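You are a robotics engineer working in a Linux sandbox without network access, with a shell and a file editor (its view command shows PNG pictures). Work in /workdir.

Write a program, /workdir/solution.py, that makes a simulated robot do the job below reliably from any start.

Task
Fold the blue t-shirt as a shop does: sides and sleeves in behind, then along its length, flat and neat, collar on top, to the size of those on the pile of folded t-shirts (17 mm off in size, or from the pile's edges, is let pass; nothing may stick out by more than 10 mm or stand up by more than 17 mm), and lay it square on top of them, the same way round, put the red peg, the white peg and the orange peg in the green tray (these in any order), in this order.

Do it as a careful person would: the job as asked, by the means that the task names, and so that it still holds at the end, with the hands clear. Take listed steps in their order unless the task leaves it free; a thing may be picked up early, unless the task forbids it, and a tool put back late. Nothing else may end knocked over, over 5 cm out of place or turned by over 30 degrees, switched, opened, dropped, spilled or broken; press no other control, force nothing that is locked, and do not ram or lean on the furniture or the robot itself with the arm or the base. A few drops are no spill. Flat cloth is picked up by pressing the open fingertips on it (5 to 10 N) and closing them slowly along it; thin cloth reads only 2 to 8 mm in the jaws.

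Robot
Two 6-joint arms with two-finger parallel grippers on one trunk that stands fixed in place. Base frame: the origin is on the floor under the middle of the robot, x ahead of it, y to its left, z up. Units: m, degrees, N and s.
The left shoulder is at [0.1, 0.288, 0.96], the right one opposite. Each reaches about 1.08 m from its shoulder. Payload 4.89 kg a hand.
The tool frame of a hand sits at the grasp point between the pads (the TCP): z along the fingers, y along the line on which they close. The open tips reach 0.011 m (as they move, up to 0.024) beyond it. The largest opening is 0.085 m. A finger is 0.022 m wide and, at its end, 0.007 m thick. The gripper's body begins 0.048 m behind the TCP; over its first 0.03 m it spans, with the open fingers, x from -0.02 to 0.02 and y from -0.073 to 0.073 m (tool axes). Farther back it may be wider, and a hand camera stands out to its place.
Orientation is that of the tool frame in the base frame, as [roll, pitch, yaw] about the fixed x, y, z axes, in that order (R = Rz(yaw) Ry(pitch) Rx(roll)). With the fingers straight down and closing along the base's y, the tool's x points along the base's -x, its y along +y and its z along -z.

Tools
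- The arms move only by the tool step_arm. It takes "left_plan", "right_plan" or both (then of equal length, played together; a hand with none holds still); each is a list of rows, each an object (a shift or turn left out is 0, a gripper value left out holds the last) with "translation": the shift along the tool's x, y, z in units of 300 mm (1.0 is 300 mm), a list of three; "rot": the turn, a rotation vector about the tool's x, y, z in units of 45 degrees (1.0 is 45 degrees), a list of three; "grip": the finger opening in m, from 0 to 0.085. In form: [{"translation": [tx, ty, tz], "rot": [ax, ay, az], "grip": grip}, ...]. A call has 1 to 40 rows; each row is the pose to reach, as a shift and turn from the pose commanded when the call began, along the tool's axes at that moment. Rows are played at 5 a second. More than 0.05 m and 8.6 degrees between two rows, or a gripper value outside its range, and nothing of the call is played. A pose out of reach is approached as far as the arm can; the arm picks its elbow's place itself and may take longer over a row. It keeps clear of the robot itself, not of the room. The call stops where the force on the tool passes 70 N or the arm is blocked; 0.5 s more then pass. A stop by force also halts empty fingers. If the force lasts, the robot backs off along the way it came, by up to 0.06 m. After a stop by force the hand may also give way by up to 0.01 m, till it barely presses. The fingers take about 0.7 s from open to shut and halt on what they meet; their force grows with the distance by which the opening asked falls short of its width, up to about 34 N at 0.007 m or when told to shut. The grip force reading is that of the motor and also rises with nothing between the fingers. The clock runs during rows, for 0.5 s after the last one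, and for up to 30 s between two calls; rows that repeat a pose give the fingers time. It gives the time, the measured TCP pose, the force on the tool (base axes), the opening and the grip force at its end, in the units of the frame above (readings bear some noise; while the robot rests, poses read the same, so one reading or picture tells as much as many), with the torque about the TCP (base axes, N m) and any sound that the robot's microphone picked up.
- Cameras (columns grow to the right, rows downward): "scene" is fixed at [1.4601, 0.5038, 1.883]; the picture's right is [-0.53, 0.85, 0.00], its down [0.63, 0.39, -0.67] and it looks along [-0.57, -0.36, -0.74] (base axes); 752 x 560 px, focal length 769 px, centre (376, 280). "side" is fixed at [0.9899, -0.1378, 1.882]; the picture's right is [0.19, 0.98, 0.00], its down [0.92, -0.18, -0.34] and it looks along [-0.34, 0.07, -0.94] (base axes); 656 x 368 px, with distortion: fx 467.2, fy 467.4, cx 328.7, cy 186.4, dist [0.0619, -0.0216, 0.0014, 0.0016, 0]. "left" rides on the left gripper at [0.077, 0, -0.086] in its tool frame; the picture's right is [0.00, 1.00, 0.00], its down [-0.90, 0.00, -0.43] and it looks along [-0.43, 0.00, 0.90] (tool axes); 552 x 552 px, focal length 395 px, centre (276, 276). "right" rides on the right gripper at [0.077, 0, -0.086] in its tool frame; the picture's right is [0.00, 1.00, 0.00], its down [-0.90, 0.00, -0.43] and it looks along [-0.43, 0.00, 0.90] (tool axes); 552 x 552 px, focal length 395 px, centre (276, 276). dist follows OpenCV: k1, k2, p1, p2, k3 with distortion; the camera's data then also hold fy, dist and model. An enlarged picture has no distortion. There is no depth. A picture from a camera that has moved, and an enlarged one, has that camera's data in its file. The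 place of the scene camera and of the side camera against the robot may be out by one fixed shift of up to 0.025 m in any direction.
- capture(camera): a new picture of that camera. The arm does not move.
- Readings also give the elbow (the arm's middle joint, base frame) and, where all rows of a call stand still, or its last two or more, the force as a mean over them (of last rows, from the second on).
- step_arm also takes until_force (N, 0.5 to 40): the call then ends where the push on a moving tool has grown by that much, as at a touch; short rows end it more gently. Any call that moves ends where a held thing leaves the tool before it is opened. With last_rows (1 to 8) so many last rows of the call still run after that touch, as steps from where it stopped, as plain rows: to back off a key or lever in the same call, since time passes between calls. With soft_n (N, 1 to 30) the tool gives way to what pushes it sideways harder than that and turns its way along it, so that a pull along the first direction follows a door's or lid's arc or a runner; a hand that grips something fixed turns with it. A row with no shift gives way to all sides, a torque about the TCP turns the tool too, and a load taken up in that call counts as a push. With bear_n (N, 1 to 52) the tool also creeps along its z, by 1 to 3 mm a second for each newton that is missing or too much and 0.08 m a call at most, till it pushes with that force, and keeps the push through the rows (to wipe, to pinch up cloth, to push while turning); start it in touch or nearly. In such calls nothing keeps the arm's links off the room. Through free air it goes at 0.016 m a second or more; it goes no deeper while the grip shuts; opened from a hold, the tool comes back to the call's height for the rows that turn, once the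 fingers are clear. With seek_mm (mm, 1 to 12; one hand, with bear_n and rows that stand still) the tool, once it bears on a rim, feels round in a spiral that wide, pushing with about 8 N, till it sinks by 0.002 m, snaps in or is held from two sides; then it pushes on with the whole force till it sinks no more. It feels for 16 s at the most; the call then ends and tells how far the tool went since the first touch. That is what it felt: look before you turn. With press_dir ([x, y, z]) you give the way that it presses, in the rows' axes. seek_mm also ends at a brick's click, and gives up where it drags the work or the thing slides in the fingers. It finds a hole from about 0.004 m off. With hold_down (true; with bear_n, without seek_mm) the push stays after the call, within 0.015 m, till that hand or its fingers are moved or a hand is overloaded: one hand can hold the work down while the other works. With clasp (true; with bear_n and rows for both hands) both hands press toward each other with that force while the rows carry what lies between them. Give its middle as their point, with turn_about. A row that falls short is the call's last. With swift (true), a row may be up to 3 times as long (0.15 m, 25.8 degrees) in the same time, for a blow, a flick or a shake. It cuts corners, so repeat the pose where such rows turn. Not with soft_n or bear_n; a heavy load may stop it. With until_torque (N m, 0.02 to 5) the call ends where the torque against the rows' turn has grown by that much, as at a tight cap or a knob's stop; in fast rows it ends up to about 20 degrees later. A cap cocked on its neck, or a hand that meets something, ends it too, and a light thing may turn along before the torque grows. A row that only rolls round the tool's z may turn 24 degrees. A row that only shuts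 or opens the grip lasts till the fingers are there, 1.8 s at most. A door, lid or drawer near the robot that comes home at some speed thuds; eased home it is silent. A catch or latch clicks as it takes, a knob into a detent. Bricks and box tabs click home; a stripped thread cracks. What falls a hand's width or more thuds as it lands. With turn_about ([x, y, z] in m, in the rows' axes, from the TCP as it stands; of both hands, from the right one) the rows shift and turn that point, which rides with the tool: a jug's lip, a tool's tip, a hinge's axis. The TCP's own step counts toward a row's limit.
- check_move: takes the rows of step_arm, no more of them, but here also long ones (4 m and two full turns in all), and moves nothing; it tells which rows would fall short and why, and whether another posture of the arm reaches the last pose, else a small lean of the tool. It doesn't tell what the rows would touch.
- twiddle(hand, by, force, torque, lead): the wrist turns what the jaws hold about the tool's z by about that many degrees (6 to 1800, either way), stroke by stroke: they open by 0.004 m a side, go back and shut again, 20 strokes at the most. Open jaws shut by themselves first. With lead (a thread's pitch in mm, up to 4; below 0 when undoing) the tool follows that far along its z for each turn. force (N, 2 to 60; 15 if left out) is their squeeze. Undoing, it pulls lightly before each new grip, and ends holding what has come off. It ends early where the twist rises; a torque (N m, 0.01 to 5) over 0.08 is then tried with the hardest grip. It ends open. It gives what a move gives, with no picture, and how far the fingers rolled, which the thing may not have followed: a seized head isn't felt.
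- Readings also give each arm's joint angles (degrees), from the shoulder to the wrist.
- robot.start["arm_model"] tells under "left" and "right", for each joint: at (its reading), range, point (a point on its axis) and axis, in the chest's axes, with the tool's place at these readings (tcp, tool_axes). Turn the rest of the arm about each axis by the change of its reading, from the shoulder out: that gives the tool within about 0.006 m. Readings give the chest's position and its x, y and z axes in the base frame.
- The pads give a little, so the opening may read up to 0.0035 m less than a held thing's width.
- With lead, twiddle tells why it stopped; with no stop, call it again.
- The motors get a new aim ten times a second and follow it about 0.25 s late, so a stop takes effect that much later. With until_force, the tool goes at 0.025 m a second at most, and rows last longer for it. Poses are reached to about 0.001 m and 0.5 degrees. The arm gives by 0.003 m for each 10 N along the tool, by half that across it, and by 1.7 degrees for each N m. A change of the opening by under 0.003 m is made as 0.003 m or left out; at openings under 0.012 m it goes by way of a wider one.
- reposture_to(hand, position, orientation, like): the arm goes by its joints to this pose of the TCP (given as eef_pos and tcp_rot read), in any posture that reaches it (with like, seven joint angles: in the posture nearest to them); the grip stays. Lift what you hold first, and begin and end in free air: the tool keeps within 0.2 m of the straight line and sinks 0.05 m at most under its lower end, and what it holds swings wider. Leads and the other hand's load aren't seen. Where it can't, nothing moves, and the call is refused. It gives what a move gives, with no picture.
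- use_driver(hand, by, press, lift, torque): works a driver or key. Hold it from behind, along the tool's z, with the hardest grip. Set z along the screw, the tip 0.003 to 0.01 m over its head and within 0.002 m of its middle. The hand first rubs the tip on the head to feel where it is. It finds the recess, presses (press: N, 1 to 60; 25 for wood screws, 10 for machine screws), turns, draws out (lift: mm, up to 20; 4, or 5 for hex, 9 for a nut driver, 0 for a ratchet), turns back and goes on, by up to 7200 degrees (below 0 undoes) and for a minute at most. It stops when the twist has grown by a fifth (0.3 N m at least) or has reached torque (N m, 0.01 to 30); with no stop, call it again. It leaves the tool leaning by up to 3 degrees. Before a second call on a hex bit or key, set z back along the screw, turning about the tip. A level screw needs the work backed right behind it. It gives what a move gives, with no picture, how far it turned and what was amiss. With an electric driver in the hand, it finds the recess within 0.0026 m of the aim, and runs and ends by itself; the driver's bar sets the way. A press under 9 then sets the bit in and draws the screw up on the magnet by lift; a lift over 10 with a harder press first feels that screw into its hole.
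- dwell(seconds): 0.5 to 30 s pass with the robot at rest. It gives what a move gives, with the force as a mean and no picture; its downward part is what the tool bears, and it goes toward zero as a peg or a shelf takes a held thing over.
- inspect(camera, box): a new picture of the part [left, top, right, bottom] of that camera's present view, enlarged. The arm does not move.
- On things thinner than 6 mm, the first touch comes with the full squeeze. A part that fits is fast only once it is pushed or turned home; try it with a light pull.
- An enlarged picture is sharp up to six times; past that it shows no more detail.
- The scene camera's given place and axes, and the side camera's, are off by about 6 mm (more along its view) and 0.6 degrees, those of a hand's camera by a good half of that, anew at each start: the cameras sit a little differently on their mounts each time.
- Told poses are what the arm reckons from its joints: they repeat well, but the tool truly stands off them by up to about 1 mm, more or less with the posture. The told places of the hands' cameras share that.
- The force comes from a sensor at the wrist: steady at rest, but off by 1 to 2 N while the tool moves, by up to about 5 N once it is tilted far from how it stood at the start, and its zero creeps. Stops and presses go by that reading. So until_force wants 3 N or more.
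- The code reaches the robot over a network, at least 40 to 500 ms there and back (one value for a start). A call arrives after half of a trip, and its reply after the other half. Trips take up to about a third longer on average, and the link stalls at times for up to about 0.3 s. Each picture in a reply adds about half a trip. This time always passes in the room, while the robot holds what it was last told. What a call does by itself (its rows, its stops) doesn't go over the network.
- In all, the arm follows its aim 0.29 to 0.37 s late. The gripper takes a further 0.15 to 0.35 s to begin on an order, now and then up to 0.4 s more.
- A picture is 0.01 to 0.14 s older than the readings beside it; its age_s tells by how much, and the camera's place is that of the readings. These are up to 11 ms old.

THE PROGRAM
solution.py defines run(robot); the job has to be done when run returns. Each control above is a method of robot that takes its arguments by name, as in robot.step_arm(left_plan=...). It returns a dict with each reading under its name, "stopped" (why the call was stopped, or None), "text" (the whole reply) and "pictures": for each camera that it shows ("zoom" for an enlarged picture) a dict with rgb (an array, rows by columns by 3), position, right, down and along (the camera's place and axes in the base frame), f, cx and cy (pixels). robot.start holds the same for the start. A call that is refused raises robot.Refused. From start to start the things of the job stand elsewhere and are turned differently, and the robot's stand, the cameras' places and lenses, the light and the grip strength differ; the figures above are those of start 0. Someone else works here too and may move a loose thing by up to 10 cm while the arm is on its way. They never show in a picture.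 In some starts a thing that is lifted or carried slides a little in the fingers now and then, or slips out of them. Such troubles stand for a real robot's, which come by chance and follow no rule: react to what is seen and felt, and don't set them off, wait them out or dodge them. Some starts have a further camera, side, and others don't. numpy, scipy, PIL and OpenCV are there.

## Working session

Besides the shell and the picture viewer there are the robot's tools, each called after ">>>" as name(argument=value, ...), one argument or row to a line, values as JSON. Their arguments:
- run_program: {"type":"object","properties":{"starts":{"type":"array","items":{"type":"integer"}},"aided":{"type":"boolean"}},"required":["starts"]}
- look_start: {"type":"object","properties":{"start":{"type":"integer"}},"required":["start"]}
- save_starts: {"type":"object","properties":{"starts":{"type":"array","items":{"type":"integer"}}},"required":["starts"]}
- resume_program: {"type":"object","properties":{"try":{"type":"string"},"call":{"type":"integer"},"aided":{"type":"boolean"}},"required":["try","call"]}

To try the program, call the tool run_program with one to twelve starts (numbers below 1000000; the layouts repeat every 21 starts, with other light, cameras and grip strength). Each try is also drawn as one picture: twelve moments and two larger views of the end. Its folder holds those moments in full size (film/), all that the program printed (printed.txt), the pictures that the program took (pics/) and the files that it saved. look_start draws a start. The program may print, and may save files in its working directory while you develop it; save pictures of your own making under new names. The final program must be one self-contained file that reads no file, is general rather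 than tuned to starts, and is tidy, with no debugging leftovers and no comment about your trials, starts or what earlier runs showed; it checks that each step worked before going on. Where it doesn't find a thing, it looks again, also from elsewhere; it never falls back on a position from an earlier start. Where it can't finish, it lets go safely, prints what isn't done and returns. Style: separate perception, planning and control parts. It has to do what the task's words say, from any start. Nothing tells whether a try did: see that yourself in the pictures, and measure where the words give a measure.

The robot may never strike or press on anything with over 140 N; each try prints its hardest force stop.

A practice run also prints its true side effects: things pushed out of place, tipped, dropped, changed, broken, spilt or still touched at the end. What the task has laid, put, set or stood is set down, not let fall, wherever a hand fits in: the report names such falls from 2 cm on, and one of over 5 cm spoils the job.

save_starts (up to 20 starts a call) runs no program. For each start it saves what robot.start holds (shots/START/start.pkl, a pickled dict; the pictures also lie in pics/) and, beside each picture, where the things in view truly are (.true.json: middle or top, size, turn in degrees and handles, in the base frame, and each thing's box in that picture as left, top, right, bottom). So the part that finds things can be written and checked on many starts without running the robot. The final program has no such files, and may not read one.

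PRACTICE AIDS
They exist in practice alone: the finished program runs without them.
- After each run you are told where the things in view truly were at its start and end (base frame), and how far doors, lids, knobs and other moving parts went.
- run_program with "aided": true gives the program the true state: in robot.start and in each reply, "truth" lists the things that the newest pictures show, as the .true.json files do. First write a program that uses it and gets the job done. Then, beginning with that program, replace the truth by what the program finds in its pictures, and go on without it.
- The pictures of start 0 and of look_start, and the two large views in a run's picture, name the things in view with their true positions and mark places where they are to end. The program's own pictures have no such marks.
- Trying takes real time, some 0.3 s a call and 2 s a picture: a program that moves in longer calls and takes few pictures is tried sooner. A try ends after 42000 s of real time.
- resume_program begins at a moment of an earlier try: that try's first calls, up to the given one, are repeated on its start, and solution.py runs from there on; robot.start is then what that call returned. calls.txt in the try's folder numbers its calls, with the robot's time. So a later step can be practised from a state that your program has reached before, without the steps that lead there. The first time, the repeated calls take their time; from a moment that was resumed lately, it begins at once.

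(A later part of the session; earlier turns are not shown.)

```bash
cd /workdir && cat src/b_see.py | sed -n 1,420p
```

```text
# ---------------------------------------------------------------------------
# Perception: pictures and outlines
# ---------------------------------------------------------------------------

WOOD_TINT = np.array([0.22, -0.65])


class View:
    """A hand camera's picture with its place in the base frame."""

    def __init__(self, picture, gains=1.0):
        self.rgb = np.clip(picture["rgb"] * gains, 0, 255).astype(np.uint8)
        self.place = np.array(picture["position"])
        self.axes = np.array([picture["right"], picture["down"], picture["along"]])
        self.focal = picture["f"]
        self.centre = np.array([picture["cx"], picture["cy"]])

    def project(self, points):
        local = (np.asarray(points) - self.place) @ self.axes.T
        return self.centre + self.focal * local[..., :2] / np.maximum(local[..., 2:], 1e-6)

    def pixels(self):
        return np.dstack(np.indices(self.rgb.shape[:2])[::-1])

    def rays(self, pixels):
        flat = (np.asarray(pixels, float) - self.centre) / self.focal
        return np.concatenate([flat, np.ones_like(flat[..., :1])], -1) @ self.axes

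    def on_plane(self, pixels, z):
        rays = self.rays(pixels)
        return (self.place + rays * (z - self.place[2]) / rays[..., 2:])[..., :2]

    def clear(self):
        """The pixels that the open fingers leave free."""
        across, down = np.moveaxis((self.pixels() - self.centre) / self.focal, -1, 0)
        return ~((np.abs(across) > 0.3) & (down > 0.12)) & (down < 0.66)


class Plan:
    """Views redrawn from above on a level plane; rows run along x, columns along y."""

    def __init__(self, views, centre, z, half=0.36, step=0.002):
        self.z, self.step = z, step
        self.corner = np.asarray(centre[:2]) - half
        shape = tuple((2 * np.ones(2) * half / step).astype(int))
        self.xy = self.corner + step * np.moveaxis(np.indices(shape), 0, -1)
        self.rgb, nearest = np.zeros(shape + (3,), np.uint8), np.full(shape, np.inf)
        for view in views:
            pixels = view.project(np.dstack([self.xy, np.full(shape, z)])).clip(-9, 9999).astype(np.float32)
            seen = cv2.remap(view.clear().astype(np.uint8), pixels, None, cv2.INTER_NEAREST) > 0
            distance = np.where(seen, np.linalg.norm(self.xy - view.place[:2], axis=-1), np.inf)
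            better = distance < nearest
            self.rgb[better] = cv2.remap(view.rgb, pixels, None, cv2.INTER_LINEAR,
                                         borderMode=cv2.BORDER_REPLICATE)[better]
            nearest[better] = distance[better]
        self.seen = np.isfinite(nearest)

    def sample(self, layer, points):
        cells = (np.asarray(points) - self.corner) / self.step
        return ndimage.map_coordinates(layer.astype(np.float32), np.moveaxis(cells, -1, 0), order=1, mode="nearest")

    def distance(self, mask):
        """Signed distance from the mask's outline, positive outside."""
        outside, inside = ndimage.distance_transform_edt(~mask), ndimage.distance_transform_edt(mask)
        return self.step * np.where(mask, 0.5 - inside, outside - 0.5)

    def area(self, mask):
        return mask.sum() * self.step ** 2

    def tidied(self, mask, operation, radius):
        width = 2 * max(1, round(radius / self.step)) + 1
        disc = cv2.getStructuringElement(cv2.MORPH_ELLIPSE, (width, width))
        return cv2.morphologyEx(mask.astype(np.uint8), operation, disc) > 0


def channels(rgb):
    return np.moveaxis(cv2.GaussianBlur(rgb, (0, 0), 0.7).astype(np.float32), -1, 0)


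def tints(rgb):
    """Redness and blueness against green, measured from those of wood, and the brightness; all logarithms."""
    red, green, blue = np.log(channels(rgb) + 2)
    return red - green - WOOD_TINT[0], blue - green - WOOD_TINT[1], green


def white_balance(pictures):
    """The gains that give the table top its usual tint in the pictures of one camera."""
    samples = np.vstack([np.dstack(tints(picture["rgb"])[:2])[::4, ::4].reshape(-1, 2) for picture in pictures])
    cast = np.zeros(2)
    for width in (0.2, 0.15, 0.12, 0.1, 0.08, 0.08, 0.08):
        weights = np.exp(-np.sum(((samples - cast) / width) ** 2, axis=1)) + 1e-12
        cast = weights @ samples / weights.sum()
    return np.exp([-cast[0], 0, -cast[1]])


def largest(mask):
    labels, count = ndimage.label(mask)
    if count == 0:
        return mask
    return labels == 1 + np.argmax(np.bincount(labels.ravel())[1:])


def is_blue(rgb):
    red, green, blue = channels(rgb)
    return (blue > 1.25 * red + 4) & (blue > 1.03 * green + 2)


def colour_mask(plan, colour):
    """Orange is told from wood by its hue, which a sheen does not change."""
    redness, blueness, light = tints(plan.rgb)
    wood = plan.seen & (np.hypot(redness, blueness) < 0.15)
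    light = light - np.median(light[wood] if wood.any() else light)
    red, green, blue = channels(plan.rgb)
    hue, strong = (green - blue) / np.maximum(red - blue, 1), red - blue > 0.4 * red + 4
    clipped = red > 0.96 * red.max()
    return plan.seen & {
        "wood": (np.abs(redness) < 0.15) & (redness + blueness < 0.14) & (blueness > -0.4) & (light > -1.2),
        "red": (redness > 0.55) & (blueness > -0.3),
        "orange": strong & (hue > 0.23) & (hue < np.where(clipped, 0.6, 0.48)) & (light > -1),
        "green": (redness < -0.3) & (blueness < 0.5),
        "white": (blueness > 0.3) & (np.abs(redness + 0.18) < 0.2) & (light > -0.1)}[colour]


class Frame:
    """Axes on the table: an origin, the heading of `down`, and the side to which `across` points."""

    def __init__(self, origin, angle, side=1):
        self.origin, self.angle, self.side = np.asarray(origin[:2], float), angle, side
        self.down, self.across = unit(angle), side * unit(angle + 90)

    def place(self, points):
        return self.origin + np.asarray(points) @ np.array([self.across, self.down])

    def local(self, points):
        return (np.asarray(points) - self.origin) @ np.array([self.across, self.down]).T


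class Box(Frame):
    """A rectangle lying level: its middle, the heading of its length, and [width, length]."""

    def __init__(self, centre, angle, size):
        super().__init__(centre, angle)
        self.size = np.asarray(size, float)

    @classmethod
    def around(cls, points):
        centre, size, angle = cv2.minAreaRect(np.float32(points) * 1000)
        angle += 90 * (size[1] > size[0])
        return cls(np.array(centre) / 1000, wrap(angle, 180), np.sort(size) / 1000)

    def moved(self, centre, angle=None):
        return Box(centre, self.angle if angle is None else angle, self.size)

    def corners(self):
        return self.place(np.array([[1, -1], [1, 1], [-1, 1], [-1, -1]]) * self.size / 2)

    def gap(self, points):
        """How far points lie outside; negative inside."""
        beyond = np.abs(self.local(points)) - self.size / 2
        return np.linalg.norm(np.maximum(beyond, 0), axis=-1) + np.minimum(beyond.max(-1), 0)

    def low(self):
        return self.corners().min(0)

    def high(self):
        return self.corners().max(0)


def outline(corners, side=1, spacing=0.006):
    """Points along a line of corners, with their outward normals; side -1 mirrors them."""
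    points, normals = [], []
    for start, end in zip(np.array(corners[:-1]), np.array(corners[1:])):
        count = max(1, round(norm(end - start) / spacing))
        along = (end - start) / norm(end - start)
        points += [start + (end - start) * (k + 0.5) / count for k in range(count)]
        normals += [(along[1], -along[0])] * count
    return np.hstack([points, normals]) * [side, 1, side, 1]


def mirrored(half):
    return np.vstack([outline(half), outline(half, -1)])


def match_outline(plan, layer, model, sides, angles, margin):
    """The frame in which the layer is most raised just inside the model outline, and by how much."""
    nearest_seen = ndimage.distance_transform_edt(~plan.seen, return_distances=False, return_indices=True)
    coarse = cv2.GaussianBlur(layer.astype(np.float32)[tuple(nearest_seen)], (0, 0), margin / 2 / plan.step)[::2, ::2]
    step, middle = 2 * plan.step, model[:, :2].mean(0)
    radius = int((np.linalg.norm(model[:, :2] - middle, axis=1).max() + margin) / step) + 2
    best = (None, -np.inf)
    for side in sides:
        for angle in angles:
            frame = Frame((0, 0), angle, side)
            kernel = np.zeros((2 * radius + 1,) * 2, np.float32)
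            for sign in (1, -1):
                cells = frame.place(model[:, :2] - middle - sign * margin * model[:, 2:]) / step
                np.add.at(kernel, tuple(np.round(cells).astype(int).T + radius), sign / len(model))
            score = cv2.filter2D(coarse, -1, kernel, borderType=cv2.BORDER_REPLICATE)
            cell = np.array(np.unravel_index(np.argmax(score), score.shape))
            if score.max() > best[1]:
                best = (Frame(plan.corner + step * cell - frame.place(middle), angle, side), score.max())
    return best


def fit_outline(plan, mask, model, sides=(1,), angles=range(0, 360, 4)):
    """The frame in which the model outline best follows the mask's, and the share of it that does."""
    frame, distance = match_outline(plan, mask, model, sides, angles, 0.008)[0], plan.distance(mask)

    def adjusted(change):
        return Frame(frame.origin + change[:2], frame.angle + 300 * change[2], frame.side)

    def misses(change):
        return plan.sample(distance, adjusted(change - 1).place(model[:, :2]))

    change = optimize.least_squares(misses, np.ones(3), loss="cauchy", f_scale=0.004, x_scale=0.01, diff_step=5e-4).x
    return adjusted(change - 1), float(np.mean(np.abs(misses(change)) < 0.008))


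# ---------------------------------------------------------------------------
# Perception: the table and the rigid things on it
# ---------------------------------------------------------------------------

PEG_SIZE, PEG_HEIGHT = (0.019, 0.096), 0.016
TRAY_SIZE, TRAY_HEIGHT = (0.11, 0.15), 0.035
PILE_SIZE, PILE_HEIGHT = (0.189, 0.229), 0.042
BASKET_SIZE, BASKET_HEIGHT = (0.24, 0.29), 0.07


def find_table(plan):
    """The table top, whose edges run along x and y."""
    wood = colour_mask(plan, "wood") - 0.35 * plan.seen - 0.05
    spans = [slice(None), slice(None)]
    for axis in (1, 0, 1, 0):
        sums = np.r_[0, np.cumsum(np.moveaxis(wood, axis, 0)[:, spans[1 - axis]].sum(1))]
        end = np.argmax(sums - np.minimum.accumulate(sums))
        spans[axis] = slice(np.argmin(sums[:end + 1]), end)
    low, high = (plan.corner + plan.step * (np.array([getattr(span, end) for span in spans]) - 0.5)
                 for end in ("start", "stop"))
    return Box((low + high) / 2, 90, high - low)


def find_patch(plan, mask):
    """The middle of the mask's largest patch, or None if it is no more than a speck."""
    mask = largest(plan.tidied(plan.tidied(mask, cv2.MORPH_OPEN, 0.004), cv2.MORPH_CLOSE, 0.02))
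    return plan.xy[mask].mean(0) if plan.area(mask) > 0.006 else None


def find_box(plan, mask, size, slack):
    """The patch of the mask that is nearest to a rectangle of that size, and how far off it is in slacks."""
    labels, _ = ndimage.label(ndimage.binary_fill_holes(mask))
    best = (None, 1.0)
    for label in 1 + np.flatnonzero(np.bincount(labels.ravel())[1:] * plan.step ** 2 > 0.3 * np.prod(size)):
        box = Box.around(plan.xy[labels == label])
        miss = norm((box.size - size) / slack)
        if miss < best[1]:
            best = (box, miss)
    return best


def find_tray(plan, allowed):
    return find_box(plan, plan.tidied(colour_mask(plan, "green") & allowed, cv2.MORPH_CLOSE, 0.005), TRAY_SIZE, 0.04)


def find_peg(plan, allowed, colour):
    mask = plan.tidied(colour_mask(plan, colour) & allowed, cv2.MORPH_CLOSE, 0.004)
    return find_box(plan, plan.tidied(mask, cv2.MORPH_OPEN, 0.002), PEG_SIZE, np.array([0.016, 0.03]))


def find_pile(plan, allowed, angles=range(0, 360, 4)):
    """The bare pile; the box's `down` points away from the collar."""
    mask = ndimage.binary_fill_holes(largest(plan.tidied(colour_mask(plan, "red") & allowed, cv2.MORPH_CLOSE, 0.004)))
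    if plan.area(mask) < 0.4 * np.prod(PILE_SIZE):
        return None, 1.0
    half = [(0, 0.013), (0.052, 0), (0.089, 0.016), (0.089, 0.216), (0, 0.216)]
    frame, share = fit_outline(plan, mask, mirrored(half), (1,), angles)
    box = Box(frame.place([0, 0.103]), frame.angle % 360, PILE_SIZE)
    return (box if share > 0.6 else None), 1 - share


def find_stack(plan, allowed, angle):
    """The pile with the blue t-shirt on it, turned about that way."""
    mask = plan.tidied((colour_mask(plan, "red") | is_blue(plan.rgb)) & allowed, cv2.MORPH_CLOSE, 0.004)
    mask = largest(plan.tidied(ndimage.binary_fill_holes(mask), cv2.MORPH_OPEN, 0.012))
    if plan.area(mask) < 0.5 * np.prod(PILE_SIZE):
        return None, 1.0
    box = Box.around(plan.xy[mask])
    miss = norm(box.size - PILE_SIZE) / 0.09
    return (Box(box.origin, angle + wrap(box.angle - angle, 90), PILE_SIZE) if miss < 1 else None), miss


def find_basket(plan, allowed):
    """The basket, which is redder and rougher than the table."""
    redness, _, light = tints(plan.rgb)
    blur = 0.003 / plan.step
    roughness = ndimage.gaussian_filter(np.abs(light - ndimage.gaussian_filter(light, blur)), blur)
    wicker = (np.clip(redness, 0, 0.15) + np.clip(3 * roughness, 0, 0.15)) * allowed
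    width, length = BASKET_SIZE
    half = [(0, 0), (width / 2 - 0.015, 0), (width / 2, 0.015), (width / 2, length - 0.015),
            (width / 2 - 0.015, length), (0, length)]
    frame, contrast = match_outline(plan, wicker, mirrored(half), (1,), range(-90, 90, 2), 0.006)
    return (Box(frame.place([0, length / 2]), frame.angle, BASKET_SIZE) if contrast > 0.07 else None), 1 - contrast


# ---------------------------------------------------------------------------
# Perception: the t-shirt
# ---------------------------------------------------------------------------

class Cut:
    """The outline of one half of the t-shirt as (across, down) from the middle of its top."""
    NECK = np.array([0.0, 0.015])
    COLLAR = np.array([0.055, 0.0])
    SHOULDER = np.array([0.132, 0.045])
    CUFF_TOP = np.array([0.245, 0.115])
    CUFF_LOW = np.array([0.19, 0.195])
    ARMPIT = np.array([0.155, 0.178])
    HEM = np.array([0.155, 0.42])
    HEM_MIDDLE = np.array([0.0, 0.42])
    HALF = [NECK, COLLAR, SHOULDER, CUFF_TOP, CUFF_LOW, ARMPIT, HEM, HEM_MIDDLE]


NECK_LINE = outline(Cut.HALF[:2] + [(0.09, 0.02)], -1)
SPREAD = np.vstack([outline(Cut.HALF), NECK_LINE, outline([(0.09, Cut.HEM[1]), Cut.HEM_MIDDLE], -1)])
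TOP = np.vstack([outline(Cut.HALF[:4] + [(Cut.CUFF_TOP + Cut.CUFF_LOW) / 2]), NECK_LINE])
BOTTOM = outline([(Cut.HEM[0], 0.33), Cut.HEM, (-0.12, Cut.HEM[1])])


class Cloth:
    """The t-shirt as it lies in a plan."""

    def __init__(self, plan, allowed):
        self.plan, self.frame, self.model = plan, None, None
        self.blue = plan.tidied(is_blue(plan.rgb) & plan.seen & allowed, cv2.MORPH_OPEN, 0.002)
        self.mask = ndimage.binary_fill_holes(largest(self.blue))
        self.points = plan.xy[self.mask]
        self.whole = not (ndimage.binary_dilation(self.mask, iterations=3) & ~ndimage.binary_erosion(plan.seen)).any()

    def fit(self, model, sides=(1, -1), angles=range(0, 360, 4)):
        """Fits the frame to a model outline; gives the share of it that the cloth follows."""
        self.model = model
        self.frame, share = fit_outline(self.plan, self.mask, model, sides, angles)
        log('   fit', self.frame.origin, round(self.frame.angle, 1), self.frame.side, round(share, 2))  #dev
        return share

    def fit_folded(self, angle):
        """Fits the frame, a box, to the folded t-shirt, which lies about that way; gives how far its edges stray."""
        box = Box.around(self.points)
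        box.angle, half = angle + wrap(box.angle - angle, 90), box.size[1] / 2
        for _ in range(2):
            self.frame = frame = box.moved(box.origin)
            downs = np.linspace(0.04 - half, half - 0.02, 7)
            sides = np.array([self.side(sign, downs) for sign in (1, -1)])
            tips = np.array([self.edge([across, 0], [0, -1], 0.02)[1] for across in (0.055, -0.055)])
            ends = np.array([self.edge([across, 0], [0, 1])[1] for across in (0.068, -0.068)])
            slope, half = np.polyfit(downs, sides.mean(0), 1)[0], (ends.mean() - tips.mean()) / 2
            box = Box(frame.place([sides.mean(), tips.mean() + half]), frame.angle + np.degrees(slope),
                      [np.mean(sides[0] - sides[1]), 2 * half])
        self.frame = box
        log('   folded', box.origin, round(box.angle, 1), box.size, 'sides', sides[0], sides[1], tips, ends)  #dev
        return max(np.abs(edge - edge.mean()).max() for edge in (*sides, tips, ends))

    def tip(self, direction):
        """The end of the cloth that reaches farthest that way, and the heading from it into the cloth."""
        reach = self.points @ direction
        distance = np.linalg.norm(self.points - self.points[np.argmax(reach)], axis=1)
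        end = self.points[(reach > reach.max() - 0.004) & (distance < 0.015)].mean(0)
        near = self.points[np.linalg.norm(self.points - end, axis=1) < 0.035]
        return end, heading(near.mean(0) - end)

    def edge(self, through, direction, width=0.012):
        """Where a line leaves the cloth; all in the fitted frame."""
        direction = np.asarray(direction) / norm(direction)
        local = self.frame.local(self.points) - through
        band = local[np.abs(local @ [direction[1], -direction[0]]) < width] @ direction
        if len(band) < 20:
            raise Trouble("the t-shirt does not lie as expected")
        return through + direction * (np.sort(band)[-int(width / self.plan.step)] + self.plan.step / 2)

    def side(self, sign, downs):
        """How far across the cloth's edge lies on that side, at each distance down."""
        return np.array([self.edge([0, down], [sign, 0])[0] for down in downs])

    def hem_corner(self):
        hem = self.edge([0.11, 0.3], [0, 1])[1]
        return np.array([self.side(1, [hem - 0.025])[0], hem])

    def corner_near(self, point, radius):
        """The sharpest corner of the cloth near a point, the way from it into the cloth, and its angle."""
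        rim = self.plan.xy[self.mask & ~ndimage.binary_erosion(self.mask)]
        rim = rim[np.linalg.norm(rim - point, axis=1) < radius]
        if len(rim) == 0:
            return point, 0.0, 360.0
        around = np.linalg.norm(self.points - rim[:, None], axis=-1) < 0.035
        best = np.argmin(around.sum(1))
        share = self.plan.area(around[best]) / (np.pi * 0.035 ** 2)
        return rim[best], heading(self.points[around[best]].mean(0) - rim[best]), 360 * share

    def far_side(self):
        """The places at which to hold the far side: its shoulder and its hem corner; None if no side lies free.

        The frame is fitted to the whole side, or else to its top or its bottom.
        """
        inner = self.plan.xy[self.plan.tidied(self.mask, cv2.MORPH_ERODE, 0.008)]
        for (model, least), side in itertools.product(((SPREAD, 0.62), (TOP, 0.8), (BOTTOM, 0.92)), (1, -1)):
            if self.fit(model, (side,), angles_near(-90 * side, 69)) > least:
                distances = np.linalg.norm(inner - self.frame.place(Cut.SHOULDER + [-0.004, 0.014]), axis=1)
                shoulder = inner[np.argmin(distances)]
                corner, inward, angle = self.corner_near(self.frame.place(Cut.HEM), 0.12)
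                log('   side', round(distances.min(), 3), round(angle), round(norm(corner - shoulder), 3))  #dev
                if distances.min() < 0.035 and angle < 118 and 0.3 < norm(corner - shoulder) < 0.41:
                    return [shoulder, corner + 0.016 * unit(inward)]
        return None

    def collar_side(self):
        return -1 if self.frame.down[1] > 0 else 1

    def is_open(self):
        """Whether the fitted side lies whole and away from the robot, with its hem corner in place."""
        covered = self.plan.sample(self.mask, [self.frame.place(Cut.HEM - 0.012)])[0] > 0.5
```

```bash
cd /workdir && sed -n 420,490p src/b_see.py; cat src/c_plan.py src/d_arm.py
```

```text
        covered = self.plan.sample(self.mask, [self.frame.place(Cut.HEM - 0.012)])[0] > 0.5
        return self.model is SPREAD and self.frame.across[0] > 0.8 and covered and norm(self.hem_corner() - Cut.HEM) < 0.03

    def shows_print(self):
        inner = self.plan.tidied(self.mask, cv2.MORPH_ERODE, 0.01)
        light = self.plan.rgb.max(-1)
        printed = inner & ~self.blue & (light > 0.7 * np.median(light[self.mask]))
        return self.plan.area(self.plan.tidied(printed, cv2.MORPH_OPEN, 0.002)) > 0.0005


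def angles_near(angle, spread=30):
    return np.arange(angle - spread, angle + spread + 1, 3)


def hanging_mask(view):
    """The t-shirt in a view from the side, where shade and light from the table may turn it grey."""
    red, green, blue = channels(cv2.GaussianBlur(view.rgb, (0, 0), 1.2))
    grey = (green < 0.5 * np.percentile(green, 75)) & (blue + 3 > 0.8 * np.maximum(red, green))
    sure = ndimage.binary_opening(is_blue(view.rgb) & view.clear(), iterations=2)
    likely = ndimage.binary_opening((sure | grey) & view.clear(), iterations=3)
    seed = sure & largest(likely & ndimage.binary_dilation(sure, iterations=12))
    return ndimage.binary_fill_holes(ndimage.binary_dilation(seed, iterations=90, mask=likely))


def lowest_point(views):
    """The lowest tip of the hanging t-shirt and the level way from it into the cloth above; None if it is not seen.

    The lowest plane through both cameras that touches the cloth does so at the same point in both pictures.
    """
    masks = [hanging_mask(view) for view in views]
    if min(mask.sum() for mask in masks) < 500:
        return None
    base = views[1].place - views[0].place
    ahead = np.cross(base, [0, 0, 1])
    up = np.cross(ahead, base)
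    sights = []
    for view, mask in zip(views, masks):
        rays = view.rays(view.pixels()[mask])
        sights.append(rays[np.argsort(rays @ up / np.abs(rays @ ahead))[:12]].mean(0))
    depths = np.linalg.lstsq(np.stack([sights[0], -sights[1]], 1), base, rcond=None)[0]
    first, second = (view.place + depth * sight for view, depth, sight in zip(views, depths, sights))
    if norm(first - second) > 0.012 or not 0.12 < depths.min() <= depths.max() < 0.55:
        return None
    tip, span = (first + second) / 2, np.arange(-0.04, 0.041, 0.002)
    offsets = np.stack(np.meshgrid(span, span, [0.02]), -1).reshape(-1, 3)
    offsets = offsets[np.linalg.norm(offsets, axis=1) < 0.045]
    for view, mask in zip(views, masks):
        offsets = offsets[ndimage.map_coordinates(mask, view.project(tip + offsets).T[::-1], order=0)]
    return tip, offsets[:, :2].sum(0) / max(len(offsets), 1)


def relief(views, box, z):
    """Places inside a box, and how high the cloth lies there above z, by matching its grain in two views."""
    heights, costs = np.arange(-0.005, 0.06, 0.001), []
    for height in heights:
        grains = []
        for view in views:
            plan = Plan([view], box.origin, z + height, 0.15, 0.001)
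            light = np.log(plan.rgb.sum(-1, dtype=np.float32) + 10)
            grain = cv2.GaussianBlur(light, (0, 0), 0.8) - cv2.GaussianBlur(light, (0, 0), 4)
            grains.append(grain / np.sqrt(cv2.GaussianBlur(grain ** 2, (0, 0), 5) + 1e-5))
        costs.append(cv2.GaussianBlur((grains[0] - grains[1]) ** 2, (0, 0), 5)[::3, ::3])
    places = plan.xy[::3, ::3]
    inside = box.gap(places) < -0.012
    return places[inside], ndimage.median_filter(heights[np.argmin(costs, 0)], 5)[inside]


# ---------------------------------------------------------------------------
# Planning
# ---------------------------------------------------------------------------

OPEN = 0.085
PUSH_STEP, PUSH_TURN, PUSH_LEAD = 0.02, 7.5, 0.018
SPLAY = 24


def nearer_hand(xy):
    return "left" if xy[1] > 0 else "right"


def rest_pose(hand):
    return pose([0.48, 0.55 * SIDE[hand]], 1.05, 20 * SIDE[hand])


def level_pose(hand, xy, z, yaw, opening, least=0, spare=0):
    """Both fingertips on one level, leaning along the yaw as little as the reach allows; None if out of reach.

    The lean is less where it brings the camera down, unless there is room to spare under it.
    """
    sign = np.sign(least) or np.sign(unit(yaw) @ unit(outward(hand, xy)))
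    for tilt in range(abs(least), (27 if sign > 0 else 37) + spare, 2):
        q = tips_at(xy, z, yaw, sign * tilt * unit(yaw), opening)
        if reachable(hand, q, 0.004) and reachable(hand, shifted(q, z=0.03), 0.001):
            return q
    return None


def pinch_pose(hand, xy, z, closing, yaw_near, opening, least=0, spare=0):
    """The pose that closes along a heading, or as nearly so as the reach allows."""
    for off in sorted(range(-90, 90, 5), key=abs):
        q = level_pose(hand, xy, z, yaw_near + wrap(closing + off - 90 - yaw_near, 180), opening, least, spare)
        if q is not None:
            if off: log('   pinch off', hand, off, xy, least)  #dev
            return q
    raise Trouble("a part of the t-shirt lies out of reach")


def hang_pose(hand, point, lean=None):
    """A hand that points away from its shoulder, the flatter the higher it is."""
    away = outward(hand, point)
    return pose(point, point[2], away, (lean or np.interp(point[2], [0.9, 1.35], [30, 70])) * unit(away))


def side_look_pose(hand, target, turn):
    """A view of a hanging tip from a little above."""
    away = outward(hand, target) - SIDE[hand] * turn
    q = pose((0, 0), 0, away, 56 * unit(away))
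    q[:3] = target - np.r_[0.3 * unit(away), -0.075] - axes(q) @ CAMERA_PLACE
    return q


def catch_pose(hand, tip, inward, misses):
    """Nearly level fingers round a hanging tip, pointing along the cloth if it spreads to one side.

    After each miss they come from another side and a little higher.
    """
    away = outward(hand, tip)
    turn = np.clip(SIDE[hand] * wrap(away - heading(inward)) if norm(inward) > 0.012 else 0, -15, 50)
    away -= SIDE[hand] * ((turn + 15 + 33 * misses) % 80 - 15)
    q = pose(tip[:2] + inward * min(1, 0.008 / (norm(inward) + 1e-6)), tip[2] + 0.018 + 0.007 * misses, away,
             70 * unit(away))
    q[:3] += 0.016 * axes(q)[:, 2]
    return q


def pair(x, y, z, half, lean, edgewise):
    """Both hands side by side, holding a sheet that hangs across the robot; edgewise, their pads lie in it."""
    poses = {}
    for hand in HANDS:
        across = y + SIDE[hand] * half
        farthest = SHOULDER[hand][0] + np.sqrt(1.06 ** 2 - (across - SHOULDER[hand][1]) ** 2)
        point = np.array([min(x, farthest), across, z])
        poses[hand] = pose(point, z, 90 * SIDE[hand], (lean, 0)) if edgewise else hang_pose(hand, point, lean)
    return poses


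def arc(start, end, z, yaw, lean):
    """Poses that turn a flap over from the start pose to a point, ending at that height, yaw and lean."""
    way = end - start[:2]
    return [pose(start[:2] + way * (1 - unit(180 * share)[0]) / 2,
                 start[2] + (z - start[2]) * share + 0.45 * norm(way) * unit(180 * share)[1],
                 start[3] + (yaw - start[3]) * share, start[4:] + (lean - start[4:]) * share ** 1.5)
            for share in (0.11, 0.28, 0.5, 0.72, 0.86, 1)]


def in_line(ways, far):
    """The ways of two hands, one behind the other, with the near one leaning clear of the far one's camera."""
    outer = [within_reach(far, q) for q in ways[far]]
    inner = [np.r_[q[:4], max(q[4], other[4] + SPLAY), q[5]] for q, other in zip(ways[OTHER[far]], outer)]
    return {far: outer, OTHER[far]: inner}


def swing(top, bottom, holder, goal, angle):
    """Ways that tilt the line between an upper and a lower hand by an angle while its middle goes to the goal."""
    half, ways = norm(top - bottom) / 2 - 0.02, {hand: [] for hand in HANDS}
    for share in (0.25, 0.5, 0.75, 1):
        middle = (top + bottom) / 2 * (1 - share) + share * np.array(goal)
        up, sideways = half * unit(share * angle)
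        ways[holder].append(hang_pose(holder, middle + [0, SIDE[holder] * sideways, up]))
        ways[OTHER[holder]].append(hang_pose(OTHER[holder], middle - [0, SIDE[holder] * sideways, up]))
    return ways


def through(*stations):
    return {hand: [station[hand] for station in stations] for hand in stations[0]}


def by_side(points):
    return dict(zip(HANDS, sorted(points, key=lambda point: -point[1])))


def grasp_poses(hand, boxes, z, opening):
    """Poses that hold a rod across its middle at each box, all with the same lean; None if out of reach."""
    yaws = [outward(hand, box.origin) + wrap(box.angle - outward(hand, box.origin), 180) for box in boxes]
    for lean in (0, 12, 24):
        poses = [tips_at(box.origin, z, yaw, lean * unit(yaw), opening) for box, yaw in zip(boxes, yaws)]
        if all(reachable(hand, q, 0.004) and reachable(hand, shifted(q, z=0.07), 0.004) for q in poses):
            return poses
    return None


def blended(boxes, spacing=0.04):
    """Boxes at short steps along a route of boxes."""
    route = [boxes[0]]
    for goal in boxes[1:]:
        start = route[-1]
        way, turn = goal.origin - start.origin, wrap(goal.angle - start.angle)
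        count = int(max(norm(way) / spacing, abs(turn) / 10)) + 1
        route += [start.moved(start.origin + way * k / count, start.angle + turn * k / count)
                  for k in range(1, count + 1)]
    return route


def drag_poses(hand, boxes, z):
    """Poses of open fingertips that ride on the middle of a box along its route; None if out of reach."""
    route = blended(boxes)
    start = outward(hand, route[0].origin) - (route[-1].angle + route[0].angle) / 2
    for offset in (0, 20, -20, 40, -40, 60, -60):
        poses = [level_pose(hand, box.origin, z, start + offset + box.angle, OPEN) for box in route]
        if all(q is not None for q in poses):
            return poses
    return None


def rim_poses(hand, boxes, z):
    """Poses that hold a box by its left wall along its route, all with the same lean; None if out of reach."""
    for lean in range(10, 50, 3):
        poses = [tips_at(box.place([box.size[0] / 2 - 0.005, -0.095]), z, box.angle, lean * unit(box.angle))
                 for box in blended(boxes)]
        if all(reachable(hand, q, 0.004) and reachable(hand, shifted(q, z=0.05)) for q in poses):
            return poses
    return None


def clearance(box, obstacles):
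    """The least gap between a box and the obstacles, up to 0.05 m."""
    near = [other for other in obstacles if norm(other.origin - box.origin) < (norm(other.size) + norm(box.size)) / 2 + 0.05]
    return min([0.05] + [min(other.gap(box.corners()).min(), box.gap(other.corners()).min()) for other in near])


def push_pose(box, way, obstacles, z, lead=0.0):
    """Open fingertips that lean on the trailing face of a box; None if they do not fit in or the hand does not reach.

    A way of pushing is a hand, the direction from the box's own heading, and 180 if the hand faces backwards.
    """
    hand, direction, flip = way
    ahead = box.angle + direction
    place = box.origin - (box.size[int(direction % 180 == 0)] / 2 + 0.011 + lead) * unit(ahead)
    if clearance(Box(place, ahead, (0.1, 0.022)), obstacles) > 0.006:
        away = outward(hand, place)
        yaw, aside = away + wrap(ahead + flip - away), np.sign(wrap(away - ahead)) * unit(ahead + 90)
        for tilt, lean in itertools.product((0, 5, 10, 15), (10, 18, 26) if abs(wrap(away - ahead)) < 85 else (8,)):
            q = tips_at(place, z, yaw, lean * unit(ahead) + tilt * aside, OPEN)
            if reachable(hand, q, 0.003):
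                return q
    return None


def plan_push(start, home, slack, obstacles, top, z):
    """The first of the fewest pushes that bring a box home: its way and its route; None if there are none.

    This is a best-first search in short straight and bent steps. A long push ends early, for another look.
    """
    margin, order = min(0.018, clearance(start, obstacles), clearance(home, obstacles)) - 0.002, itertools.count()
    queue, seen = [(0.0, next(order), 0.0, [(None, start)], False)], set()
    while queue and len(seen) < 8000:
        _, _, cost, steps, finished = heapq.heappop(queue)
        way, box = steps[-1]
        if finished:
            route = [box for _, box in itertools.takewhile(lambda step: step[0] == steps[1][0], steps[1:])]
            return steps[1][0], route[:-8] if len(route) > 16 else route
        cell = (way, *np.round(box.origin / 0.012), round(box.angle / PUSH_TURN))
        if cell in seen:
            continue
        seen.add(cell)
        if way:
            q = push_pose(box, way, obstacles, z)
            if q is None or clearance(box, obstacles) < margin or top.gap(box.origin) > -0.09:
                continue
            cost += 0.003 * abs(q[4:] @ unit(q[3] + 90)) + max(box.origin[0] - home.origin[0], 0)
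            off, askew = box.origin - home.origin, abs(wrap(box.angle - home.angle))
            if norm(off) < slack and askew < 600 * slack:
                heapq.heappush(queue, (cost + 8 * norm(off) + 0.008 * askew, next(order), cost, steps, True))
        for direction in (0, 90, 180, 270):
            hand = nearer_hand(box.origin)
            other = (hand, direction, 180 * int(abs(wrap(box.angle + direction - outward(hand, box.origin))) > 120))
            if way and way[1] == direction:
                other = way
            elif push_pose(box, other, obstacles, z, PUSH_LEAD) is None:
                continue
            for turn in (0, PUSH_TURN, -PUSH_TURN):
                after = box.moved(box.origin + PUSH_STEP * unit(box.angle + direction + turn / 2), box.angle + turn)
                spent = cost + PUSH_STEP * (1.15 if turn else 1) + 0.15 * (other != way)
                left = max(norm(after.origin - home.origin), PUSH_STEP * abs(wrap(after.angle - home.angle)) / PUSH_TURN)
                heapq.heappush(queue, (spent + 1.6 * left, next(order), spent, steps + [(other, after)], False))
    return None


def parking_spot(peg, lane, zone, obstacles, tray, top):
    """A place for a peg at the table's near edge, outside the zone and rather not beyond the tray."""
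    spots = [Box([lane, y], 0, PEG_SIZE) for y in np.arange(top.low()[1] + 0.04, top.high()[1] - 0.035, 0.005)]

    def cost(spot):
        y = spot.origin[1]
        crowding = max(0.03 - clearance(spot, obstacles), 0) + 0.2 * max(min(y - zone[0], zone[1] - y) + 0.04, 0)
        return 500 * crowding + (y < tray.origin[1]) + abs(y - peg.origin[1]) + 0.3 * abs(y - tray.origin[1])

    return min(spots, key=cost)


# ---------------------------------------------------------------------------
# Control
# ---------------------------------------------------------------------------

CREEP, SLOW, STEADY, QUICK = (0.005, 2), (0.02, 5), (0.045, 8), (0.09, 20)
ARM_GIVE = 0.0003


class Arms:
    """Both arms with their cameras, moved through waypoints; a pace is the most metres and degrees in a row."""

    def __init__(self, robot):
        self.robot, self.reply = robot, robot.start
        self.q = {hand: self.measured(hand, outward(hand, robot.start[hand + "_eef_pos"])) for hand in HANDS}
        self.gains = dict.fromkeys(HANDS, 1.0)
        self.asked = dict.fromkeys(HANDS, OPEN)

    def measured(self, hand, yaw_near):
        matrix = Rotation.from_euler("xyz", self.reply[hand + "_tcp_rot"], degrees=True).as_matrix()
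        return pose_from_axes(self.reply[hand + "_eef_pos"] + PAD_END * matrix[:, 2], matrix, yaw_near)

    def opening(self, hand):
        return self.reply[hand + "_gripper_width"]

    def holds(self, hand):
        """Whether the hand was told to close and has something between its fingers."""
        return self.asked[hand] < 0.02 and self.opening(hand) > self.asked[hand] + 0.0011

    def force(self, hand):
        return np.array(self.reply[hand + "_wrist_force"])

    def picture(self, hand):
        return self.robot.capture(camera=hand)["pictures"][hand]

    def look(self, hand):
        return View(self.picture(hand), self.gains[hand])

    def play(self, tracks, grip=None, **options):
        """Plays one pose a row for each hand; tells whether the rows ran to their end."""
        self.asked.update(grip or {})
        for first in range(0, len(next(iter(tracks.values()))), 40):
            rows = {hand: track[first:first + 40] for hand, track in tracks.items()}
            plans = {hand + "_plan": self.plan(hand, rows[hand], (grip or {}).get(hand)) for hand in rows}
            try:
                self.reply = self.robot.step_arm(**plans, **options)
            except self.robot.Refused as refusal:
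                raise Trouble(f"a move was refused: {refusal}") from refusal
            reached = {hand: self.measured(hand, (rows[hand][-1][3] + self.q[hand][3]) / 2) for hand in rows}
            complete = not self.reply["stopped"] and all(
                norm(q[:3] - rows[hand][-1][:3]) < 0.02 and angle_between(axes(q), axes(rows[hand][-1])) < 6
                for hand, q in reached.items())
            for hand, q in reached.items():
                drifted = norm(q[:3] - rows[hand][-1][:3]) > 0.004 and norm(self.force(hand)) < 7
                self.q[hand] = q if drifted or not complete or "bear_n" in options else np.array(rows[hand][-1])
            if not complete:
                if not self.reply["stopped"]: log('   SHORT', self.reply["text"][:400])  #dev
                return False
        return True

    def plan(self, hand, track, opening):
        start, matrix = tcp(self.q[hand]), axes(self.q[hand])
        return [{"translation": (matrix.T @ (tcp(q) - start) / 0.3).tolist(),
                 "rot": (Rotation.from_matrix(matrix.T @ axes(q)).as_rotvec(degrees=True) / 45).tolist(),
                 **({} if opening is None else {"grip": float(opening)})} for q in track]

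    def move(self, ways, pace=QUICK, grip=None, gentle=False, rest=0, **options):
        """Moves each named hand through its waypoints, all in step; tells whether they got there."""
        tracks, cost = {}, 1e-4
        for hand, way in ways.items():
            corners = np.vstack([self.q[hand], way])
            where = np.linspace(0, len(corners) - 1, 10 * len(corners) - 9)
            dense = np.stack([np.interp(where, np.arange(len(corners)), column) for column in corners.T], 1)
            track = np.array([dense[0]] + [within_reach(hand, q) for q in dense[1:]])
            matrices = [axes(q) for q in track]
            turns = [angle_between(*pair) for pair in zip(matrices[:-1], matrices[1:])]
            steps = np.linalg.norm(np.diff([tcp(q) for q in track], axis=0), axis=1)
            tracks[hand], cost = track, np.maximum(cost, np.maximum(steps / pace[0], np.array(turns) / pace[1]))
        progress = np.r_[0, np.cumsum(cost)]
        count = int(np.ceil(progress[-1] * (1.7 if gentle else 1)))
        share = np.arange(1, count + 1) / count
        if gentle:
            share -= 0.7 * np.sin(2 * np.pi * share) / (2 * np.pi)
        share = np.r_[share, np.ones(rest)] * progress[-1]
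        if pace[0] > STEADY[0]:
            options["swift"] = True
        return self.play({hand: np.stack([np.interp(share, progress, column) for column in track.T], 1)
                          for hand, track in tracks.items()}, grip, **options)

    def travel(self, goals, clear, grip=None):
        """Goes to the goals by way of the height `clear` or above; hands close together part sideways."""
        def raised(poses):
            close = len(poses) == 2 and norm(poses["left"][:3] - poses["right"][:3]) < 0.22
            return {hand: shifted(q, [0, 0.12 * SIDE[hand] * close], max(clear - q[2], 0)) for hand, q in poses.items()}

        if not self.move(through(raised({hand: self.q[hand] for hand in goals}), raised(goals), goals), QUICK, grip):
            raise Trouble(f"an arm was stopped on its way: {self.reply['stopped']}")

    def grip(self, openings):
        for _ in range(2):
            if self.play({hand: [self.q[hand]] for hand in openings}, openings):
                break

    def lower(self, goals, force=10):
        """Goes slowly to the goals; tells whether nothing was in the way."""
        return self.move(goals, SLOW, until_force=force)

    def lift(self, hands, height, grip=None):
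        """Raises the hands and takes their poses anew, since pressing leaves them off their aim."""
        self.move({hand: shifted(self.q[hand], z=height) for hand in hands}, STEADY, grip, rest=1)
        self.q.update({hand: self.measured(hand, self.q[hand][3]) for hand in hands})

    def feel_height(self, hand, depth):
        """Lowers the hand till it touches; gives the height of its pose at the first touch."""
        free = self.force(hand)[2]
        if self.move({hand: shifted(self.q[hand], z=-depth)}, (0.003, 2), until_force=4):
            raise Trouble("no surface was felt")
        return self.measured(hand, 0)[2] + 0.3 * ARM_GIVE * (self.force(hand)[2] - free)
```

```bash
cd /workdir && cat src/e_table.py src/g_run.py
```

```text
# ---------------------------------------------------------------------------
# The job: the table and its rigid things
# ---------------------------------------------------------------------------

PEG_PLACES = {"red": 0.025, "white": -0.025, "orange": 0.0}
USUAL_TABLE_HEIGHT = 0.74


class Table:
    """What stands on the table, and the moves that shift it."""

    def __init__(self, arms):
        self.arms, self.z = arms, USUAL_TABLE_HEIGHT
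        self.pile = self.pile_home = self.basket_home = None
        self.topped = False
        pictures = self.scan(0.72)
        arms.gains = {hand: white_balance(pictures[hand]) for hand in HANDS}
        views = self.balanced(pictures)
        plan = self.overview(views)
        self.top = find_table(plan)
        self.edge = self.top.low()[0]
        allowed = self.top.gap(plan.xy) < 0
        self.basket = self.locate("basket", find_patch(plan, is_blue(plan.rgb) & allowed), find_basket, BASKET_HEIGHT)
        self.pile = self.locate("pile", find_patch(plan, colour_mask(plan, "red") & allowed), find_pile, PILE_HEIGHT)
        self.tray = self.search(views, find_tray, TRAY_HEIGHT) or self.locate("tray", None, find_tray, TRAY_HEIGHT)
        pegs = {colour: self.search(views, self.peg_finder(colour), PEG_HEIGHT) for colour in PEG_PLACES}
        self.pegs = {colour: peg for colour, peg in pegs.items() if peg}
        self.feel_top()

    def things(self, but=None):
        return [box for box in (self.tray, self.pile, self.basket, *self.pegs.values()) if box is not but]

    def send(self, goals, grip=None):
        """Sends the named hands to their goals over the table; an idle hand makes room."""
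        idle = {hand: rest_pose(hand) for hand in HANDS if not self.arms.holds(hand)}
        if idle or goals:
            self.arms.travel(idle | goals, self.z + 0.16, grip)

    # Looking

    def scan(self, x):
        pictures = {hand: [] for hand in HANDS}
        hands = [hand for hand in HANDS if not self.arms.holds(hand)]
        for y in (0.4, 0.0, -0.4) if len(hands) == 2 else (0.0,):
            self.arms.travel({hand: pose([x, y + 0.4 * SIDE[hand]], 1.2, 0, (-10, 0)) for hand in hands}, 1.0,
                             dict.fromkeys(hands, OPEN))
            for hand in hands:
                self.arms.robot.tag = 'scan'  #dev
                pictures[hand].append(self.arms.picture(hand))
        return pictures

    def balanced(self, pictures):
        return [View(picture, self.arms.gains[hand]) for hand in HANDS for picture in pictures[hand]]

    def overview(self, views):
        return Plan(views, (0.93, 0), self.z, np.array([0.5, 1.3]), 0.003)

    def search(self, views, finder, height):
        """The best find in any of the views."""
        z = self.z + height - 0.004
        plans = [Plan([view], view.on_plane(view.centre, z), z, 0.45) for view in views]
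        return min((finder(plan, self.top.gap(plan.xy) < 0) for plan in plans), key=lambda found: found[1])[0]

    def view(self, hand, xy, z, distance, yaw=0):
        self.send({hand: look_pose(hand, [*xy, z], distance, yaw)}, {hand: OPEN})
        return self.arms.look(hand)

    def locate(self, name, xy, finder, height, distance=0.42, hand=None):
        """Finds a thing where it is expected, from farther off and from other sides, or anywhere on the table."""
        z = self.z + height - 0.004
        for row in (None, 0.66, 0.84):
            if row:
                box = self.search(self.balanced(self.scan(row)), finder, height)
                xy = box and box.origin
            for farther, yaw, half in () if xy is None else ((0, 0, 0.26), (0.12, 50, 0.36), (0.12, -50, 0.36)):
                self.arms.robot.tag = 'the_' + name.replace(' ', '_')  #dev
                view = self.view(hand if hand and not row else self.free_hand(xy), xy, z, distance + farther, yaw)
                plan = Plan([view], xy, z, half, 0.0015)
                box = finder(plan, self.top.gap(plan.xy) < 0)[0]
                if box:
                    log('   found', name, box.origin, round(box.angle, 1))  #dev
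                    return box
        raise Trouble(f"the {name} was not found")

    def free_hand(self, xy):
        hand = nearer_hand(xy)
        return OTHER[hand] if self.arms.holds(hand) else hand

    def peg_finder(self, colour):
        return lambda plan, allowed: find_peg(plan, allowed & (self.pile.gap(plan.xy) > 0), colour)

    def see_peg(self, colour, hand=None):
        xy = self.pegs[colour].origin if colour in self.pegs else None
        self.pegs[colour] = self.locate(f"{colour} peg", xy, self.peg_finder(colour), PEG_HEIGHT, 0.28, hand)
        return self.pegs[colour]

    def see_tray(self):
        self.tray = self.locate("tray", self.tray.origin, find_tray, TRAY_HEIGHT, 0.28)
        return self.tray

    def see_pile(self):
        def finder(plan, allowed):
            if self.topped:
                return find_stack(plan, allowed, self.pile.angle)
            return find_pile(plan, allowed, angles_near(self.pile.angle, 60))

        self.pile = self.locate("pile", self.pile.origin, finder, PILE_HEIGHT + 0.014 * self.topped, 0.36)
        return self.pile

    def see_basket(self):
        self.basket = self.locate("basket", self.basket.origin, find_basket, BASKET_HEIGHT, hand="left")
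        return self.basket

    def free_spot(self):
        """A place that both hands reach and that is clear of everything."""
        spots = np.array([[self.edge + x, y] for x in (0.08, 0.14) for y in np.arange(-0.24, 0.25, 0.03)])
        room = np.min([box.gap(spots) for box in self.things()] + [0.04 - self.top.gap(spots)], axis=0)
        return spots[np.argmax(np.minimum(room, 0.11) - 0.05 * np.abs(spots[:, 1]))]

    def feel_top(self):
        start = tips_at(self.free_spot(), self.z + 0.04, 0, opening=0.04)
        hand = nearer_hand(start)
        self.send({hand: start}, {hand: 0.04})
        self.z += 0.04 + self.arms.feel_height(hand, 0.08) - start[2]
        log('table z', self.z, hand)  #dev

    # Pegs

    def park_pegs(self, zone, side):
        """Takes the pegs out of a stretch of the table, beginning on that side."""
        for colour in sorted(self.pegs, key=lambda colour: -side * self.pegs[colour].origin[1]):
            peg = self.pegs[colour]
            if peg.high()[1] > zone[0] - 0.02 and peg.low()[1] < zone[1] + 0.02:
                spot = parking_spot(peg, self.edge + 0.07, zone, self.things(but=peg), self.tray, self.top)
                self.move_peg(colour, lambda: spot, lambda peg: norm(peg.origin - spot.origin) < 0.025)

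    def put_in_tray(self, colour):
        def place():
            tray = self.see_tray()
            return Box(tray.place([PEG_PLACES[colour] * np.sign(tray.across[0]), 0]), tray.angle, PEG_SIZE)

        self.move_peg(colour, place, lambda peg: self.tray.gap(peg.place([[0, 0.04], [0, -0.04]])).max() < -0.004, 0.004)

    def move_peg(self, colour, place, arrived, floor=0.0):
        """Takes a peg to a place, by way of a spot that both hands reach if need be."""
        if colour not in self.pegs:
            self.see_peg(colour)
        for attempt in range(10):
            goal, peg = place(), self.pegs[colour]
            hand = next((hand for hand in ("right", "left") if grasp_poses(hand, [peg, goal], self.z, 0.04)),
                        nearer_hand(peg.origin))
            peg = self.see_peg(colour, hand)
            if arrived(peg):
                return
            if self.cleared_of_basket(hand, colour):
                continue
            direct = grasp_poses(hand, [peg, goal], self.z + 0.003, 0.04)
            poses = direct or grasp_poses(hand, [peg, peg.moved(self.free_spot(), 0)], self.z + 0.003, 0.04)
            if poses:
                passes_tray = min(poses[0][1], poses[1][1]) < self.tray.high()[1] + 0.02
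                end = self.carry_peg(hand, poses[0], shifted(poses[1], z=floor if direct else 0),
                                     0.046 if passes_tray else 0.024)
                self.pegs[colour] = peg.moved(end[:2], end[3])
        raise Trouble(f"the {colour} peg could not be moved")

    def cleared_of_basket(self, hand, colour):
        """Slides a peg away from the basket if the hand would not fit between them; tells whether it had to."""
        peg = self.pegs[colour]
        gaps = self.basket.gap(peg.place([[0.07, 0.02], [0.07, -0.02], [-0.07, 0.02], [-0.07, -0.02]]))
        if gaps.min() > 0:
            return False
        self.pegs[colour] = goal = peg.moved(peg.place([(gaps.min() - 0.01) * (1 if np.argmin(gaps) < 2 else -1), 0]))
        yaw = outward(hand, peg.origin) + wrap(peg.angle + 90 - outward(hand, peg.origin), 180)
        self.slide(hand, [tips_at(box.origin, self.z + PEG_HEIGHT, yaw, opening=0.04) for box in (peg, goal)], 0.04, 4)
        return True

    def carry_peg(self, hand, start, goal, height):
        """Carries a peg low over the table and sets it down; gives the pose at which it left the hand."""
        arms = self.arms
        self.send({hand: shifted(start, z=0.035)}, {hand: 0.04})
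        if arms.lower({hand: start}):
            arms.grip({hand: 0.012})
        if arms.holds(hand):
            arms.move({hand: [at_height(q, start[2] + height) for q in (start, goal)]}, STEADY)
        if arms.holds(hand):
            arms.lower({hand: at_height(arms.q[hand], goal[2] - 0.002)}, 4)
        end = arms.q[hand]
        arms.grip({hand: max(arms.asked[hand], 0.025)})
        arms.lift([hand], 0.05)
        return end

    # Pile and basket

    def slide(self, hand, poses, opening, force):
        """Presses the open fingertips on a flat thing and takes it along through the poses."""
        self.send({hand: shifted(poses[0], z=0.04)}, {hand: opening})
        if not self.arms.lower({hand: shifted(poses[0], z=-0.02)}, 3):
            sunk = self.arms.q[hand][2] - poses[0][2] - force * ARM_GIVE
            self.arms.move({hand: [shifted(q, z=sunk) for q in [poses[0]] + poses]}, (0.015, 5), bear_n=force)
        self.arms.lift([hand], 0.05)

    def drag(self, boxes, height, force):
        first = nearer_hand((boxes[0].origin + boxes[-1].origin) / 2)
        for hand in (first, OTHER[first]):
            poses = drag_poses(hand, boxes, self.z + height)
            if poses:
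                return self.slide(hand, poses, OPEN, force)
        raise Trouble("a thing lies out of reach")

    def move_pile(self, goal):
        """Drags the bare pile to its goal, round the tray."""
        lane = self.tray.high()[0] + 0.165
        for _ in range(4):
            pile = self.see_pile()
            self.pile_home = self.pile_home or pile
            if norm(pile.origin - goal.origin) < 0.015 and abs(wrap(pile.angle - goal.angle)) < 6:
                return
            route = [pile, goal]
            if min(clearance(box, [self.tray]) for box in blended(route)) < 0.01 or abs(wrap(pile.angle - goal.angle)) > 40:
                route[1:1] = [pile.moved([max(pile.origin[0], lane), pile.origin[1]]), goal.moved([lane, goal.origin[1]])]
            self.drag(route, PILE_HEIGHT, 15)
            self.pile = goal
        raise Trouble("the pile could not be moved")

    def return_pile(self):
        """Pushes the pile back by its sides, so that what lies on it is not touched."""
        arms, home, z = self.arms, self.pile_home, self.z + 0.002
        for slack in np.linspace(0.028, 0.042, 10) if home else ():
            pile = self.see_pile()
            if norm(pile.origin - home.origin) < slack and abs(wrap(pile.angle - home.angle)) < 650 * slack:
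                self.pile_home = None
                return
            obstacles = self.things(but=pile)
            way, route = plan_push(pile, home, slack - 0.004, obstacles, self.top, z) or (None, None)
            log('   push', way, route and (route[-1].origin, route[-1].angle))  #dev
            if way:
                hand, before = way[0], push_pose(pile, way, obstacles, z, PUSH_LEAD)
                self.send({hand: at_height(before, self.z + 0.1)}, {hand: OPEN})
                if arms.lower({hand: before}):
                    arms.move({hand: [push_pose(box, way, obstacles, z) for box in route]}, SLOW, gentle=True)
                    arms.move({hand: shifted(arms.q[hand], -0.012 * unit(route[-1].angle + way[1]))}, SLOW)
                    self.pile = route[-1]
                arms.lift([hand], 0.08)
        if self.pile_home:
            raise Trouble("the pile could not be pushed back")

    def move_basket(self, goal):
        """Slides the empty basket by its left wall."""
        arms, hand = self.arms, "left"
        for _ in range(4):
            basket = self.see_basket()
            self.basket_home = self.basket_home or basket
            if norm(basket.origin - goal.origin) < 0.02 and abs(basket.angle - goal.angle) < 12:
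                return
            poses = rim_poses(hand, [basket, goal], self.z + BASKET_HEIGHT - 0.025)
            if not poses:
                break
            self.send({hand: shifted(poses[0], z=0.05)}, {hand: 0.05})
            if arms.lower({hand: poses[0]}):
                arms.grip({hand: 0})
                arms.move({hand: poses}, SLOW)
                arms.grip({hand: 0.04})
                self.basket = goal
            arms.lift([hand], 0.06)
        raise Trouble("the basket could not be moved")

    def return_basket(self):
        if self.basket_home:
            self.move_basket(self.basket_home)


def run(robot):
    arms = Arms(robot)
    arms = spied(robot)  #dev
    try:
        table = Table(arms)
    except Trouble as trouble:
        print(f"Nothing is done: {trouble}.")
        return
    shirt = Folding(table)
    steps = [("folding the t-shirt onto the pile", shirt.fold), ("putting the pile back", table.return_pile),
             ("putting the basket back", table.return_basket)]
    steps += [(f"putting the {colour} peg in the tray", lambda colour=colour: table.put_in_tray(colour))
              for colour in PEG_PLACES]
    for name, step in steps:
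        for action in (step, shirt.put_down):
            try:
                action()
            except Trouble as trouble:
                print(f"Not done: {name}; {trouble}.")
                log('NOT DONE', name, trouble)  #dev
```

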